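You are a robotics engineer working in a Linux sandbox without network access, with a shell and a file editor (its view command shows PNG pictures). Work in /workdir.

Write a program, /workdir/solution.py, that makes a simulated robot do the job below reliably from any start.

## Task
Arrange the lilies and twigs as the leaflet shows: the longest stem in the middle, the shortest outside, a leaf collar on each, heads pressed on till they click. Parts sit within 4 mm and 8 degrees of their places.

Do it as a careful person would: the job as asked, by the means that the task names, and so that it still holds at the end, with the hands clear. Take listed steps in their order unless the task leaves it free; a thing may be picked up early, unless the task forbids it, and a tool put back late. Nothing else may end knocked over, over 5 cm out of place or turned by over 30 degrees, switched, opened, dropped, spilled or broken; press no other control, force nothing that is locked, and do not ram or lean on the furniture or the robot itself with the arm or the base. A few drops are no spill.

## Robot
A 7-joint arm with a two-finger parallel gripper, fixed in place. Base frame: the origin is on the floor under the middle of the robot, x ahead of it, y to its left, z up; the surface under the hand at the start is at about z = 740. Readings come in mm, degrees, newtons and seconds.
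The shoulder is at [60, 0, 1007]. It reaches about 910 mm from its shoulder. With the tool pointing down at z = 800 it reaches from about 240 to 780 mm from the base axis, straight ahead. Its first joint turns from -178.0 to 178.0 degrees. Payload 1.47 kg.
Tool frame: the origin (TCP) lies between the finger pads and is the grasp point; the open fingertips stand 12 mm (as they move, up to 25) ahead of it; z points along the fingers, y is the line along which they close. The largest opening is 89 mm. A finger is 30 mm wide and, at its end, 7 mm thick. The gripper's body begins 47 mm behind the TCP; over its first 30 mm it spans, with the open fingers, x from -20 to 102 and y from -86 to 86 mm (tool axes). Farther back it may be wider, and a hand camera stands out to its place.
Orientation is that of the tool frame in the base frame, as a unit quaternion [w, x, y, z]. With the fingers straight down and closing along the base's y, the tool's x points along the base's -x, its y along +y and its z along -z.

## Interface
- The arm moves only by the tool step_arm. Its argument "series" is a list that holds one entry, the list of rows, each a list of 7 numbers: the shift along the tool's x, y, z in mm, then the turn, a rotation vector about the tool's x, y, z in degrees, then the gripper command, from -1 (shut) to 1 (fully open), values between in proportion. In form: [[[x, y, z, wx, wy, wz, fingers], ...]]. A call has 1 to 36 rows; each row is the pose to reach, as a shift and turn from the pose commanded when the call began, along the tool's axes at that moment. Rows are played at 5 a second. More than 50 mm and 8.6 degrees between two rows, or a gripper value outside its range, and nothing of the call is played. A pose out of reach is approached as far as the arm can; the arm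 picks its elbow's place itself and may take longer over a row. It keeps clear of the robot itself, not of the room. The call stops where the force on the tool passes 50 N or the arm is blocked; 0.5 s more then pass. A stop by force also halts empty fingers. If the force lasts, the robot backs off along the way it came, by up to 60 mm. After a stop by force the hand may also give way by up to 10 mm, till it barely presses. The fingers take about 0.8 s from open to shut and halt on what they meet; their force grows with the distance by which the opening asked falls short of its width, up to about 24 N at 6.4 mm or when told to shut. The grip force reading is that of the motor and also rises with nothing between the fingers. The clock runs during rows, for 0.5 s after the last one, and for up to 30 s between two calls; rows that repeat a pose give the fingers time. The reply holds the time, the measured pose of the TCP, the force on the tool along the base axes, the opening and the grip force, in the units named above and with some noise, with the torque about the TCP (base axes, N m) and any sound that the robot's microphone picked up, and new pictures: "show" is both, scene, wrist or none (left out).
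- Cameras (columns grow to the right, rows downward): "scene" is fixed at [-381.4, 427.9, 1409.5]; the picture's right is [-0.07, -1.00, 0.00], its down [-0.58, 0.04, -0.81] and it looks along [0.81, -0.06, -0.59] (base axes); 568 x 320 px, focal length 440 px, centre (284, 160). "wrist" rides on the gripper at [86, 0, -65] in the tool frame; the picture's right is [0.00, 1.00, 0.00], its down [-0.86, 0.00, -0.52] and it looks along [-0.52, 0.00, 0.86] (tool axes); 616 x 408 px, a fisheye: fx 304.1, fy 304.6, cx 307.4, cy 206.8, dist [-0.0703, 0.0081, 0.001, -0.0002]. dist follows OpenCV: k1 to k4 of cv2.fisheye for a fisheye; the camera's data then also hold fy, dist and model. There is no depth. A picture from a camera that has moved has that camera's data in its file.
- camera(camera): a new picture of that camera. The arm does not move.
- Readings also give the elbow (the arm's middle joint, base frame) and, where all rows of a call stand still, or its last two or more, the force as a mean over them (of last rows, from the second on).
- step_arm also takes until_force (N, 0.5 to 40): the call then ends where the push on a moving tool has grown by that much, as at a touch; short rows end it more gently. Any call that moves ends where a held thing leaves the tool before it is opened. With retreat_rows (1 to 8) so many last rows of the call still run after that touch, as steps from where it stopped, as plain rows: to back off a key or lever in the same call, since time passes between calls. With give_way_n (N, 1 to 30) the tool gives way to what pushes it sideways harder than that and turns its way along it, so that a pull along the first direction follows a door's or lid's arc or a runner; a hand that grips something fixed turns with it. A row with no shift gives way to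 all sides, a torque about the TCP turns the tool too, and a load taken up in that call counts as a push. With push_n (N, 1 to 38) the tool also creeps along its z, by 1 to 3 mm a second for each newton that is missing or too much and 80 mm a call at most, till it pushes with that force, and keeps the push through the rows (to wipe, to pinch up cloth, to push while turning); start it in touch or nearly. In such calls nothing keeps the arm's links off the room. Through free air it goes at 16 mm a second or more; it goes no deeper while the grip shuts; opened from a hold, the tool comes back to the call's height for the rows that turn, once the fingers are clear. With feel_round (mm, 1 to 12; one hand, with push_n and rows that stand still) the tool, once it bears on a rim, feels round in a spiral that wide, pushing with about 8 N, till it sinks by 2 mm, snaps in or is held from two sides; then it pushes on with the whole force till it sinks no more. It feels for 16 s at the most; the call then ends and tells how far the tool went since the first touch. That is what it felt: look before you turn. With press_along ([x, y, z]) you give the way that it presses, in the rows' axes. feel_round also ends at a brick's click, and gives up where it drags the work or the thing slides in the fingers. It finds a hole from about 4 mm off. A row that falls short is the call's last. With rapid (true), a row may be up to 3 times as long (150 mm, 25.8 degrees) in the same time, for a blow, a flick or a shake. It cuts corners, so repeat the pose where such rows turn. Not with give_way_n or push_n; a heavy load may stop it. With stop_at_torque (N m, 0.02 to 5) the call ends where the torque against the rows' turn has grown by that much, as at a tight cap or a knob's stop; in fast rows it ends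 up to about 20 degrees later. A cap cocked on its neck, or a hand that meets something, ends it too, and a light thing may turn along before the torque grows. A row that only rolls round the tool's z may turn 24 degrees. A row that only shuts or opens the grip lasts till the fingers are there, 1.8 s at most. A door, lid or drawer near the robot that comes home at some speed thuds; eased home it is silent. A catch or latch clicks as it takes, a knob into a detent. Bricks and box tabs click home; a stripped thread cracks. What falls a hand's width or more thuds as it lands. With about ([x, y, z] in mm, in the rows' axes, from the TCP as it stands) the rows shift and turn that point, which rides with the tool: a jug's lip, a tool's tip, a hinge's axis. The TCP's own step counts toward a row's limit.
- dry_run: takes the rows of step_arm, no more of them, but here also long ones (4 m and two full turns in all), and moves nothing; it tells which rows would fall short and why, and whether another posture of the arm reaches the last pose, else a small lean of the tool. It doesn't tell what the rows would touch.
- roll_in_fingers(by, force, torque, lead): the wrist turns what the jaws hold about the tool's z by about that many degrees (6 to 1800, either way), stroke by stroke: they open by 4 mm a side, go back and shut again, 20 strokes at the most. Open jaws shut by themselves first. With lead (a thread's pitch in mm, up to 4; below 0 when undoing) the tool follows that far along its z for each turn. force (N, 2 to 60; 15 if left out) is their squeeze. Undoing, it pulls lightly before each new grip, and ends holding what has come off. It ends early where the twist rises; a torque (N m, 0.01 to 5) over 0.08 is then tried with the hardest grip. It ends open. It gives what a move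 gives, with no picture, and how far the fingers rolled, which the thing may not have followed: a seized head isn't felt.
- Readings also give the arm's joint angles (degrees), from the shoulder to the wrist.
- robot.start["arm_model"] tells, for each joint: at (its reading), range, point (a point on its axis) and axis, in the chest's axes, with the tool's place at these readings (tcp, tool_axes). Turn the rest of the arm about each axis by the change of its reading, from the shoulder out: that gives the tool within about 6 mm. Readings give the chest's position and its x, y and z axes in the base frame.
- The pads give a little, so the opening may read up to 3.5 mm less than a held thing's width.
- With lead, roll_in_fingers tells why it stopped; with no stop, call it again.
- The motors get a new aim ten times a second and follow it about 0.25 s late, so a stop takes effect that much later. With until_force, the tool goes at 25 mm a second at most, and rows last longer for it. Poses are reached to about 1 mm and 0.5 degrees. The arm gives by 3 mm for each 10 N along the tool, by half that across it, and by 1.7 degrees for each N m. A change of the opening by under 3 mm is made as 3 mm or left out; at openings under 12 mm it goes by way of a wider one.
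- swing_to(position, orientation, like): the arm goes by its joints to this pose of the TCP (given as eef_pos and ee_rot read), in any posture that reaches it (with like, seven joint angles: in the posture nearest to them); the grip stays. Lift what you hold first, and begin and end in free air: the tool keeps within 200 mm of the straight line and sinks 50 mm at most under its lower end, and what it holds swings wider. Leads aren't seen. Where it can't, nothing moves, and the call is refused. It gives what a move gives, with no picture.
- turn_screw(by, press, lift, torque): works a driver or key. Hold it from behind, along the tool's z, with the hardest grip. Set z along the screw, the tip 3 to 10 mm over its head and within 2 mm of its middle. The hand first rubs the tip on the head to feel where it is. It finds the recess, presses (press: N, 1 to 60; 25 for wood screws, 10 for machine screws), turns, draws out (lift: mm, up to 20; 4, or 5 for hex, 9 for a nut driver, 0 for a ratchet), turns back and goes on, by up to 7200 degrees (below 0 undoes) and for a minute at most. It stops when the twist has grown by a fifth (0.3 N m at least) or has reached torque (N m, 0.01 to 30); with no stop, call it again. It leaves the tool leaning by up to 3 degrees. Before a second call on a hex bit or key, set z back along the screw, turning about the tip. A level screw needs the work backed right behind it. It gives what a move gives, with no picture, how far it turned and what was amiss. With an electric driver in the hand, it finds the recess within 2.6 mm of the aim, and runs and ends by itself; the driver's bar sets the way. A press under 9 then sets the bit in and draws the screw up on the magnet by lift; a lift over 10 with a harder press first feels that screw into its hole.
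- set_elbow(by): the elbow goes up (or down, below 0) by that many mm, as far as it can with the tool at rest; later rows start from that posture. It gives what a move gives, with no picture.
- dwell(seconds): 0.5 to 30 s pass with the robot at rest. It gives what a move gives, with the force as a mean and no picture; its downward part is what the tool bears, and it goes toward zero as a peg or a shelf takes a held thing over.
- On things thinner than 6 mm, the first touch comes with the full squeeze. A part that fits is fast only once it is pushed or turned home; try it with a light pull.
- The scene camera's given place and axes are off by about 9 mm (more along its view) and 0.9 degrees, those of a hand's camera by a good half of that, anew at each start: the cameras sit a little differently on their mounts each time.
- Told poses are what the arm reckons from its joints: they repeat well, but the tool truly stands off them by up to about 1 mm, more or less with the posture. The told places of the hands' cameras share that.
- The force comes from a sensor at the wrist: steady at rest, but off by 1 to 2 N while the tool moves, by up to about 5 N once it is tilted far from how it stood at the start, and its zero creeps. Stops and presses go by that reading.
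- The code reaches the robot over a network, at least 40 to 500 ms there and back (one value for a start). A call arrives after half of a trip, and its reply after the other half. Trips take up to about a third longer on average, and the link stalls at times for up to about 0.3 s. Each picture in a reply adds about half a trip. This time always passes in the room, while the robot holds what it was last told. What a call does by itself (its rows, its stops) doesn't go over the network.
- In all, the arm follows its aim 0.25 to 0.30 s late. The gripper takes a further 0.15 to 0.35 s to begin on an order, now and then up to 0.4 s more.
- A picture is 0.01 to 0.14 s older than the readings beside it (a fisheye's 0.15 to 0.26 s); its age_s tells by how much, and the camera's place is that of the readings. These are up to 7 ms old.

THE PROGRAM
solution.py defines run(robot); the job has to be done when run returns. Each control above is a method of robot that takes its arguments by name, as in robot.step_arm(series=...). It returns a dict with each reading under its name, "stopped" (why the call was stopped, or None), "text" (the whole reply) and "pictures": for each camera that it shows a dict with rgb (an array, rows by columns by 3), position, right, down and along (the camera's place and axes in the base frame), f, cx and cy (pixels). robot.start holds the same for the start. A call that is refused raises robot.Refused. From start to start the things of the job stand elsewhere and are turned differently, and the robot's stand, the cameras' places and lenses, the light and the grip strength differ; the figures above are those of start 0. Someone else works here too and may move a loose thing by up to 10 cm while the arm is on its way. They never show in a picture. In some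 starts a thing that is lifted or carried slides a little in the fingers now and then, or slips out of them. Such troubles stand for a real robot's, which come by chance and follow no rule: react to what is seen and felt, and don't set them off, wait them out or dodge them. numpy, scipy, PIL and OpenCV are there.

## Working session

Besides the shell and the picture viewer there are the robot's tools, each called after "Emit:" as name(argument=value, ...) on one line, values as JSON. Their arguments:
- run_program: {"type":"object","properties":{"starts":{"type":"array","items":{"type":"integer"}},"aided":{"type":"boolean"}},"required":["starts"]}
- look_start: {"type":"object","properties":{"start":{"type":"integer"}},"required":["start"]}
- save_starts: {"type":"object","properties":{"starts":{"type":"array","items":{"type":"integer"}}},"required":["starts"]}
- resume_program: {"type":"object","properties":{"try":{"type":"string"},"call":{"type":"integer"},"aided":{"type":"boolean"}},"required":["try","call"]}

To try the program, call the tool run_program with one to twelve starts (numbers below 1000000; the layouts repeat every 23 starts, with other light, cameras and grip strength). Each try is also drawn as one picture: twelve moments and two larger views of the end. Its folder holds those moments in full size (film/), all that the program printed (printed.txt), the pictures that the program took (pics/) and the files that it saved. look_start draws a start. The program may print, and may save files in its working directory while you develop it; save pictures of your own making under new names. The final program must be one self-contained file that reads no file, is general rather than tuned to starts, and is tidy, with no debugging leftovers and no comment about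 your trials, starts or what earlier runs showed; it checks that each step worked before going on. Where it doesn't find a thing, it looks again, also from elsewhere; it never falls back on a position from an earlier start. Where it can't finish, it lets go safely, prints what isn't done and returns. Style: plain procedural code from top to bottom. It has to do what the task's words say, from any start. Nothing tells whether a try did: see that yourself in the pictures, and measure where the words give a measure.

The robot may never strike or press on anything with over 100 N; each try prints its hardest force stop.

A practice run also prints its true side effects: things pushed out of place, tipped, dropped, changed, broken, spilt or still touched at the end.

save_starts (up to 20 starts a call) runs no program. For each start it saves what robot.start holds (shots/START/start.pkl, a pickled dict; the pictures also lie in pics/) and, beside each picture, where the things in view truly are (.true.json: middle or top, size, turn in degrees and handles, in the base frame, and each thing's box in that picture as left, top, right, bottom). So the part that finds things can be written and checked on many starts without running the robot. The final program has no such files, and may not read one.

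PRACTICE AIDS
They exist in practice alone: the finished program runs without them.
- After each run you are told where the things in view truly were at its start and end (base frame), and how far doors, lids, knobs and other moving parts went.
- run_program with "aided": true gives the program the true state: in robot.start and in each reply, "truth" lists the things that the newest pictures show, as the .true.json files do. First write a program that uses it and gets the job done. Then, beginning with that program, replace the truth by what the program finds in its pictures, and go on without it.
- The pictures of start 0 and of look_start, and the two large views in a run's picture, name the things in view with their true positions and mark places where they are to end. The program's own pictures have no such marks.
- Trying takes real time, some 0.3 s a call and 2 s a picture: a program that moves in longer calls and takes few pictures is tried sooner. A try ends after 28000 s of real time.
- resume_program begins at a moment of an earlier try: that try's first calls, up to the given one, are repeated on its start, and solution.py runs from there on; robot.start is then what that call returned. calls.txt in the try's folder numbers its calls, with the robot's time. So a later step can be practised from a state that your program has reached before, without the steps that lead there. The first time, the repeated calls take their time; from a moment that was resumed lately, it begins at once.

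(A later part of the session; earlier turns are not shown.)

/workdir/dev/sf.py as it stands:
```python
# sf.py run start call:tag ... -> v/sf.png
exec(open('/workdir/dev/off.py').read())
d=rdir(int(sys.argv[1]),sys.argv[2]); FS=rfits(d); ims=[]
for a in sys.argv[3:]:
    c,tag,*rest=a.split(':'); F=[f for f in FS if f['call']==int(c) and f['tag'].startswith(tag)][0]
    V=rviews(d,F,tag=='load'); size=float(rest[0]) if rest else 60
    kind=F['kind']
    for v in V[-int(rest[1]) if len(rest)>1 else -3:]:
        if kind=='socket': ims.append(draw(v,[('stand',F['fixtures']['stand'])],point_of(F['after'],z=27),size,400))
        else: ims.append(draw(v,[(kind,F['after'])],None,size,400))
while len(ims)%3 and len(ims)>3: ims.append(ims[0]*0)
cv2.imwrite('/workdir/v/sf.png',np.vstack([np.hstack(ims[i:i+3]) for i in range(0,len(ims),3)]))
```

```bash
cd /workdir && f=runs/021_start23/log.txt; c() { sed 's/array//g; s/np.float64//g; s/  */ /g; s/\[ /[/g' | cut -c1-150; }; awk '/call 364/,/call 462/' $f | grep -v "fit stand" | c | head -62; echo; awk '/call 779/,/call 883/' $f | c
```

```text
=== step 12 [('collar', 3, 65)] call 364 t 939 real 653
plan collar [335.2 141.5 753. ] n 60 (([12, -15, 0, 1]), 14.2, '57+42', ([44.3, 16.3, -40.3, 129.1, -147.7, -49.5, -134.6]))
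plan collar [279.8 214.9 752.6] n 53 (([12, -15, -17, 2]), 14.2, '47+42', ([41.1, -0.4, -0.5, 139.2, 3.9, 56.3, 12.9]))
TROUBLE the arm did not get where it was sent
=== step 12 [('collar', 3, 65)] call 365 t 950 real 664
plan collar [335.2 141.5 753. ] n 60 (([12, -15, 0, 1]), 14.2, '57+37', ([44.3, 16.3, -40.3, 129.1, -147.7, -49.5, -134.6]))
plan collar [279.8 214.9 752.6] n 53 (([12, -15, -17, 2]), 14.2, '47+37', ([41.1, -0.4, -0.5, 139.2, 3.9, 56.3, 12.9]))
 fit part collar #373 p133 d [-0.2 0. -0.5 -0.8 -0.5 0.2] score 0.82 ERR [0.1 0.1 0.8] tilt 0/0 yaw 116/-64.0
plan collar [335.1 141.1 752.5] n 60 (([12, -15, -6, 1]), 14.2, '68+46', ([50.2, 18. , -49.4, 130.2, -143.4, -50.8, -141.2]))
 fit part collar #376 p134 d [0. 0. 0.2 0. -0.2 -0.1] score 0.83 ERR [0.1 0.1 1. ] tilt 1/0 yaw 116/-64.0
plan collar [335.1 141.1 752.7] n 60 (([12, -15, -17, 2]), 14.2, '68+37', ([47.2, 18.6, -48.4, 129.5, -143.5, -51.5, -142.9]))
 fit part collar #379 p135 d [-0. 0. -0.1 -0. -0. -0. ] score 0.82 ERR [0.1 0. 0.9] tilt 1/0 yaw 116/-64.0
plan collar [335.1 141.1 752.6] n 60 (([12, -15, 6, 0]), 14.2, '65+41', ([53.7, 18. , -51.4, 131. , -142.2, -50.7, -140.6]))
 fit part collar #382 p136 d [0.2 -0.1 0.2 0.3 -0.2 -0. ] score 0.83 ERR [0.2 0.2 1.1] tilt 1/0 yaw 116/-64.0
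plan collar [335.1 141.3 752.8] n 60 (([12, -15, -17, 2]), 14.2, '66+37', ([45.5, 18.6, -46.6, 129. , -144.1, -51.6, -142.2]))
 fit part collar #385 p137 d [-0.2 0. -0.1 -0.1 0.1 -0.1] score 0.83 ERR [0.2 0.1 1. ] tilt 1/0 yaw 116/-64.0
plan collar [335.2 141.1 752.7] n 60 (([12, -15, -17, 2]), 14.2, '64+37', ([44.2, 17.9, -44.9, 129.1, -145. , -51. , -141.2]))
gap 14.4 14.2 [0.3 0. -0.3 0.3 0.2 0.2]
 fit load collar #396 p139 d [-0.7 -0.5 0.2 -0.2 -0.5 0.4] score 0.79 0.79 ERR [-0.3 0.1 1.2] tilt 8/7 yaw 6/-174.0
 fit rod3 medium #396 p139 d [0.9 1.8 0. 1.5 -0.7 -0. ] score 0.78 0.99 ERR [0.1 0.3 0.1] tilt 7/7 yaw -45/-85.0
 fit load collar #399 p141 d [-0. -0.2 0. -0.4 0.7 -0.2] score 0.81 0.82 ERR [0.1 0.4 0.6] tilt 7/6 yaw 5/-175.0
 fit rod3 medium #399 p141 d [0.2 0.3 0. 0. -0.1 -0. ] score 0.75 0.94 ERR [0.3 0.2 0.1] tilt 7/7 yaw -45/-85.0
engage (0, 0) False height 1.0 of 52.0 [0.7, -0.3, 1.5]
 fit rod3 medium #405 p143 d [-0.3 -0.9 0. -0.6 -0.2 0. ] score 0.94 0.15 ERR [-0.4 0.3 0.2] tilt 6/7 yaw -45/-85.0
 fit placed collar #405 p143 d [-0.1 -0.8 1.2 0.8 0.9 -0.3] score 0.78 0.75 1.16 -0.11 ERR [-0.6 0.8 0.9] tilt 8/7 yaw 5/-175.0
=== step 13 [('collar', 2, 80)] call 405 t 1059 real 743
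plan collar [279.8 214.9 752.6] n 53 (([12, -15, -17, 2]), 14.2, '48+34', ([41.1, -0.4, -0.5, 139.2, 3.9, 56.3, 12.9]))
 fit part collar #410 p145 d [6.3 -0.2 5.5 1.1 -0.8 0.2] score 0.83 ERR [5.5 2.2 6.3] tilt 1/0 yaw 25/-155.0
plan collar [285.5 217.2 758. ] n 53 (([12, -15, 17, 0]), 14.2, '64+18', ([42.5, -7. , -1.3, 145.2, 4.8, 55.7, 12.5]))
 fit part collar #413 p146 d [-1.4 -0.4 -0.9 -0.8 0.5 0.1] score 0.79 ERR [4.5 1.5 5.5] tilt 1/0 yaw 26/-155.0
plan collar [284.5 216.5 757.2] n 53 (([12, -15, -11, 0]), 14.2, '51+25', ([41.3, -0.9, -0.8, 139.8, 4. , 55.8, 12.4]))
 fit part collar #416 p147 d [-0.2 0.3 -0.4 0.7 -0.1 -0.1] score 0.81 ERR [4.2 1.5 5. ] tilt 0/0 yaw 25/-155.0
plan collar [284.2 216.5 756.7] n 52 (([12, -15, -11, 0]), 14.2, '52+24', ([41.1, -1.2, -1. , 140.2, 4.6, 55.4, 11.5]))
gap 14.4 14.2 [0.8 -0.3 -0.4 -0.3 0.2 0.3]
 fit load collar #424 p149 d [-0.4 -0.9 -0.7 -0.4 -2.8 1.8] score 0.78 0.80 ERR [4.4 0.8 4.3] tilt 3/1 yaw 22/-159.0
 fit rod2 long #424 p149 d [-0.6 -0.4 -0. -0.4 0.4 -0. ] score 0.75 1.00 ERR [-0.9 0. -0. ] tilt 0/0 yaw -45/-84.0
 fit load collar #427 p151 d [-0.3 -0.5 -0.2 -0.2 0.2 -1.4] score 0.82 0.82 ERR [5.2 0.6 3.5] tilt 1/4 yaw 19/-161.0
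 fit rod2 long #427 p151 d [0.3 0.1 0. 0.3 -0.3 -0. ] score 0.75 0.96 ERR [-1. -0. 0.] tilt 0/0 yaw -45/-84.0
engage (0, 0) False height 46.2 of 42.0 [0.5, -0.2, 1.0]
engage (-2, 0) False height 46.1 of 42.0 [0.5, 0.0, 1.6]
engage (2, 0) False height 46.1 of 42.0 [0.5, -0.3, 1.3]
engage (0, 2) False height 46.0 of 42.0 [0.4, -0.1, 1.4]
engage (0, -2) False height 45.9 of 42.0 [0.6, -0.1, 1.4]
engage (-4, 0) False height 26.2 of 42.0 [-2.0, -0.2, 2.1]
 fit rod2 long #448 p153 d [0.3 1.3 -0. 1.4 1.6 -0. ] score 0.71 0.28 ERR [0.8 -0.3 -0.1] tilt 2/2 yaw -45/-84.0
 fit placed collar #448 p153 d [-0.7 3.2 0.1 -2.4 -0.3 9.5] score 0.21 0.99 -0.00 0.25 ERR [35.8 -66.5 25.4] tilt 1/7 yaw 30/-125.0
 fit placed collar #454 p157 d [0.1 -1.6 -0.2 0.6 0.4 -2.5] score 0.18 0.97 -0.00 0.25 ERR [-36.3 59.6 24.9] tilt 3/7 yaw 18/-175.0
TROUBLE a leaf collar is not in its place
=== step 13 [('collar', 2, 80)] call 454 t 1162 real 818
 found collar True [276.9 188.3 748. ] 0.45 [-0.2 -0.2 1. ]
 found collar False [276.9 188.3 748. ] 0.82 [-0.5 0.5 -0.7]
plan collar [270.6 188. 757.8] n 39 (([12, -30, 17, 0]), 14.2, '84+35', ([39.3, -12. , -2. , 150.4, 5.7, 56.5, 6.1]))
gone collar [270.6 188. 757.8]
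 found collar True [278.6 217. 748. ] 0.37 [0. 0.3 0.9]
 found collar True [275.6 193. 748. ] 0.30 [0.5 -0.1 0.8]
 found collar True [305.6 223. 748. ] 0.31 [-0.4 -0.3 0.9]
 found collar True [269.6 178. 748. ] 0.26 [0.5 -0.1 0.9]
 found collar False [278.6 217. 748. ] 0.72 [0.7 -0.7 -0. ]
TROUBLE the leaf collar has been moved
=== step 13 [('collar', 2, 80)] call 462 t 1184 real 834

=== step 19 [] call 779 t 2054 real 1349
 fit rod5 twig #785 p268 d [-1.5 -0. -0. -0.1 0.3 -0. ] score 0.59 1.00 ERR [-0.2 -0.7 0.4] tilt 13/13 yaw 15/18.0
 fit rod6 twig #785 p268 d [-0.1 0.6 -0. 0.4 -0.2 -0. ] score 0.64 1.00 ERR [0.1 -0.8 0.3] tilt 9/10 yaw 30/33.0
 fit rod7 twig #785 p268 d [-0.1 0.1 0. 0.4 0.5 -0. ] score 0.56 1.00 ERR [-0.3 -0.7 0.4] tilt 9/10 yaw 165/164.0
 fit rod8 twig #785 p268 d [0.6 -0.9 0. -0.3 -0.5 -0. ] score 0.68 0.95 ERR [-0. 0.3 0.4] tilt 13/13 yaw -61/-49.0
 fit rod2 long #785 p268 d [-0.5 -0.6 0. 1.9 -1.1 -0. ] score 0.85 0.04 ERR [-1. -1.1 -0.1] tilt 3/2 yaw -45/-85.0
 fit rod2 long #791 p272 d [0.6 0.7 -0. 0.2 1.3 0. ] score 0.86 0.02 ERR [0.9 -2.4 -0.2] tilt 4/2 yaw -45/-85.0
 fit rod1 medium #791 p272 d [-1. -0.4 0. 1.8 -1.1 -0. ] score 0.84 0.05 ERR [-0.7 -0.7 -0.1] tilt 9/8 yaw -45/-96.0
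 fit rod1 medium #797 p276 d [0.7 1.2 -0. -1.8 -1.5 0. ] score 0.67 0.01 ERR [0.8 2.1 -0.3] tilt 10/8 yaw -45/-96.0
 fit rod3 medium #797 p276 d [-1. -0. 0. 0.5 -3. 0. ] score 0.37 0.06 ERR [-2.2 3.1 0.5] tilt 5/7 yaw -45/-86.0
 fit rod3 medium #803 p280 d [0.5 2. -0.1 0.2 -3.3 -0. ] score 0.80 0.02 ERR [-3.1 6.6 0.7] tilt 3/7 yaw -45/-86.0
 fit rod0 short #803 p280 d [-0.5 0.2 -0. 0. 0. -0. ] score 0.00 0.00 
 fit rod0 short #810 p284 d [-0.5 0.2 -0. 0. 0. -0. ] score 0.00 0.00 
 fit rod4 short #810 p284 d [-0.1 0.5 -0. 0. 0. 0. ] score 0.00 0.00 
 fit rod4 short #818 p288 d [-0.1 0.5 -0. 0. 0. 0. ] score 0.00 0.00 ERR [1.1 0.7 0.4] tilt 12/13 yaw -60/-99.0
 fit placed collar #818 p288 d [-4.2 -0.9 1.9 2. -0.1 0.6] score 0.49 0.65 2.13 -0.53 ERR [0. -0.9 2.1] tilt 12/13 yaw -4/175.0
 fit placed collar #827 p292 d [-0.6 0.7 -1.5 -0.7 -0.1 -0.6] score 0.46 1.00 0.69 -1.16 ERR [-0.3 -0.2 0.4] tilt 12/13 yaw -5/175.0
 fit placed collar #827 p292 d [0.8 0.2 -2.2 0.1 1.5 3.2] score 0.50 0.73 -0.48 2.02 ERR [0. 0.7 -0.4] tilt 14/13 yaw -115/-116.0
 fit placed collar #835 p296 d [0.6 0.1 -0.4 -0.7 -2. -0.8] score 0.42 1.00 -0.86 1.25 ERR [0.2 0.7 -0.8] tilt 14/13 yaw -115/-116.0
 fit placed collar #835 p296 d [3.1 1.5 -0.9 -0. 0. 5.2] score 0.60 0.80 0.49 5.23 ERR [0.3 0.3 -0. ] tilt 11/8 yaw -121/-121.0
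 fit placed collar #846 p300 d [0.7 -1.5 -1. -3.2 0.1 -0.8] score 0.38 1.00 -0.49 4.42 ERR [-0.6 -0.1 -1.1] tilt 8/8 yaw -121/-121.0
 fit placed collar #846 p300 d [3.3 -6.4 -0.6 4.1 2.8 1. ] score 0.48 0.83 0.39 1.04 ERR [-0.7 0.3 0.5] tilt 8/7 yaw 6/-175.0
 fit placed collar #857 p304 d [0.6 -0.4 -1.1 -0.4 0.2 -1. ] score 0.54 1.00 -0.80 0.06 ERR [-0.1 0.2 -0.7] tilt 7/7 yaw 5/-175.0
 fit placed collar #857 p304 d [2.4 3.1 -2.3 -0.5 1.3 -0.7] score 0.34 0.95 -0.97 0.15 ERR [0. 0. -0.7] tilt 3/2 yaw 20/-160.0
 fit placed collar #865 p308 d [-0.1 -0.1 0.8 -0.6 1.3 0.4] score 0.42 0.98 -0.14 0.50 ERR [0.3 0.1 0.1] tilt 2/2 yaw 20/-160.0
 fit placed white #865 p308 d [-1.6 -0.7 2.1 -0.3 -0. 1.4] score 0.61 0.86 1.45 1.79 ERR [0.1 -1. 0.9] tilt 14/13 yaw 3/-59.0
 fit placed white #865 p308 d [1.3 0.8 0.5 -0. -1.2 1.3] score 0.61 0.76 0.93 1.33 ERR [153.8 -266.8 0.5] tilt 13/13 yaw -178/-59.0
 fit placed yellow #865 p308 d [0.5 -4.6 -0.2 1.2 0.6 2.6] score 0.70 0.66 0.32 1.88 ERR [-82.7 143.1 0.1] tilt 9/7 yaw 2/-58.0
 fit placed yellow #865 p308 d [-0.4 2.5 -1.6 0.8 -1.7 6.6] score 0.18 0.69 0.77 1.26 ERR [-8.4 14.1 0.4] tilt 3/7 yaw -52/-58.0
 fit placed yellow #872 p312 d [-0.6 0.6 -0.3 -0.4 -0.4 7.4] score 0.11 0.91 0.77 1.26 ERR [-9.1 13.1 1.7] tilt 2/7 yaw -51/-58.0
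TROUBLE a yellow head is not in its place
=== step 17 [('yellow', 3, 0)] call 872 t 2304 real 1476
 found yellow False [427.7 142. 786. ] 0.45 [0.4 0.8 0.5]
plan yellow [415.9 145.2 791.4] n 0 None
plan yellow [415.9 145.2 791.4] n 77 (([30, -75, 0, 0]), 32.5, '70+20', ([6.6, 14.8, -3.6, 118.6, 25.9, 74.2, 92. ]))
gone yellow [415.9 145.2 791.4]
TROUBLE the yellow head has been moved
=== step 17 [('yellow', 3, 0)] call 883 t 2332 real 1491
```

```bash
cd /workdir && export OMP_NUM_THREADS=1; python dev/sf.py 21 23 416:part:60 427:load:60:1 399:load:60:1 424:load:60:1 && grep -E "^(36[3-6]|40[89]|41[0-6]|52[2-9]|53[0-9]) " runs/021_start23/replies.txt | cut -c1-190
```

```text
363 937.4 [330.4, 403.0, 936.8] [0.7, -0.2, 0.7] 25.6 0.0 [153.  26. -99. 129.  28.  45. 162.] None []
364 939.1 [382.3, 366.4, 944.7] [0.9, -0.4, 0.7] 25.6 0.0 [ 146.   25. -101.  128.   30.   46.  154.] None []
365 950.0 [313.2, 300.8, 1080.5] [0.9, -0.4, 0.7] 25.6 0.0 [ 175.   41. -139.  127.   27.   72.  152.] None []
366 951.1 [313.1, 300.8, 1081.4] [0.5, -0.5, 0.6] 25.6 0.1 [ 175.   41. -138.  127.   27.   72.  152.] None []
408 1072.3 [314.4, 232.4, 835.3] [1.0, 0.0, 1.2] 25.6 0.1 [ 23.  -0.  18. 139.   4.  56.  13.] None []
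409 1073.5 [314.0, 232.5, 836.2] [0.2, -0.2, 1.0] 25.6 0.0 [ 23.  -0.  18. 139.   4.  56.  13.] None []
410 1074.9 [314.2, 232.4, 836.2] [0.8, 0.0, 0.9] 25.6 0.1 [ 23.  -0.  18. 139.   4.  56.  12.] None []
411 1079.5 [289.0, 219.0, 842.3] [0.7, -0.2, 0.6] 25.6 0.1 [ 23.  -7.  18. 145.   7.  56.  11.] None []
412 1081.0 [289.2, 219.2, 842.6] [0.7, 0.1, 0.5] 25.6 0.1 [ 23.  -7.  18. 145.   7.  56.  11.] None []
413 1082.2 [282.9, 215.5, 815.5] [0.2, -0.3, 0.5] 25.6 0.0 [ 23.  -5.  18. 148.   8.  50.  10.] None []
414 1086.8 [313.2, 230.7, 835.8] [0.7, -0.2, 0.3] 25.6 0.1 [ 23.  -1.  18. 140.   4.  56.  12.] None []
415 1088.2 [313.6, 230.8, 835.9] [0.6, -0.3, 0.4] 25.6 0.1 [ 23.  -1.  18. 140.   4.  56.  12.] None []
416 1089.5 [306.7, 227.4, 808.8] [1.0, -0.4, 0.9] 25.6 0.0 [ 23.   2.  18. 143.   4.  50.  13.] None []
522 1390.3 [274.7, 232.2, 836.1] [0.7, -0.4, 0.4] 20.4 0.1 [ 76. -15. -29. 154. -11.  44. -82.] None []
523 1391.5 [273.5, 230.9, 807.6] [0.6, -0.4, 0.5] 20.4 0.0 [ 76. -10. -30. 156.  -8.  38. -84.] None []
524 1397.2 [275.5, 233.8, 853.3] [0.4, -0.8, 0.6] 20.4 0.1 [ 74. -17. -28. 152. -10.  48. -82.] None []
525 1403.7 [317.0, 148.9, 835.2] [0.4, -0.7, 0.8] 20.4 0.0 [  45.   22.  -45.  132.   46.   93. -167.] None []
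526 1404.7 [341.4, 159.7, 796.3] [0.9, -1.0, 1.2] 20.4 0.0 [  42.   33.  -41.  126.   52.   94. -170.] None []
527 1406.2 [352.9, 172.1, 846.2] [0.8, -0.9, 0.5] 20.4 0.1 [  44.   26.  -43.  125.   49.   96. -162.] None []
528 1407.9 [319.1, 137.0, 796.1] [0.7, -0.6, 0.5] 20.4 0.0 [  42.   30.  -43.  131.   49.   93. -173.] None []
529 1411.1 [318.8, 137.3, 836.4] [0.9, -0.7, 1.2] 20.4 0.0 [  44.   23.  -46.  132.   45.   94. -168.] None []
530 1415.5 [266.6, 163.4, 810.8] [0.2, -0.9, 1.0] 20.4 0.1 [ 87.  13. -66. 142.  32.  74. -51.] None []
531 1420.0 [276.0, 232.8, 836.3] [0.5, -0.2, 0.9] 20.4 0.1 [ 86. -17. -40. 153. -14.  45. 100.] None []
532 1421.4 [253.9, 208.5, 838.8] [0.9, -0.5, 0.6] 20.4 0.1 [ 82. -25. -37. 159. -19.  48. 104.] None []
533 1423.2 [297.3, 256.2, 834.1] [0.4, -0.5, 1.1] 20.4 0.0 [ 88.  -9. -41. 148.  -7.  44.  95.] None []
534 1432.9 [289.7, 143.0, 838.8] [1.0, -1.2, 0.7] 20.4 0.0 [102. -19. -82. 144.  -1.  67. -28.] None []
535 1437.2 [283.9, 134.9, 889.7] [0.6, -0.3, 1.1] 20.4 0.1 [  92.  -66.  -90.  142.  -14.   78. -101.] None []
536 1438.6 [340.5, 163.1, 798.3] [1.0, -0.5, 1.0] 20.4 0.1 [ 111.  -71. -108.  130.  -21.   70. -105.] None []
537 1440.0 [351.5, 174.3, 849.2] [0.7, -0.8, 1.0] 20.4 0.0 [ 111.  -69. -100.  129.  -17.   73. -102.] None []
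538 1441.8 [318.9, 138.8, 800.5] [1.3, -0.6, 0.9] 20.4 0.1 [ 104.  -69. -107.  135.  -22.   70. -106.] None []
539 1449.2 [347.5, 112.8, 824.0] [0.8, -0.6, 1.1] 20.4 0.0 [ 104.  -68. -104.  129.  -20.   78. -107.] None []
```

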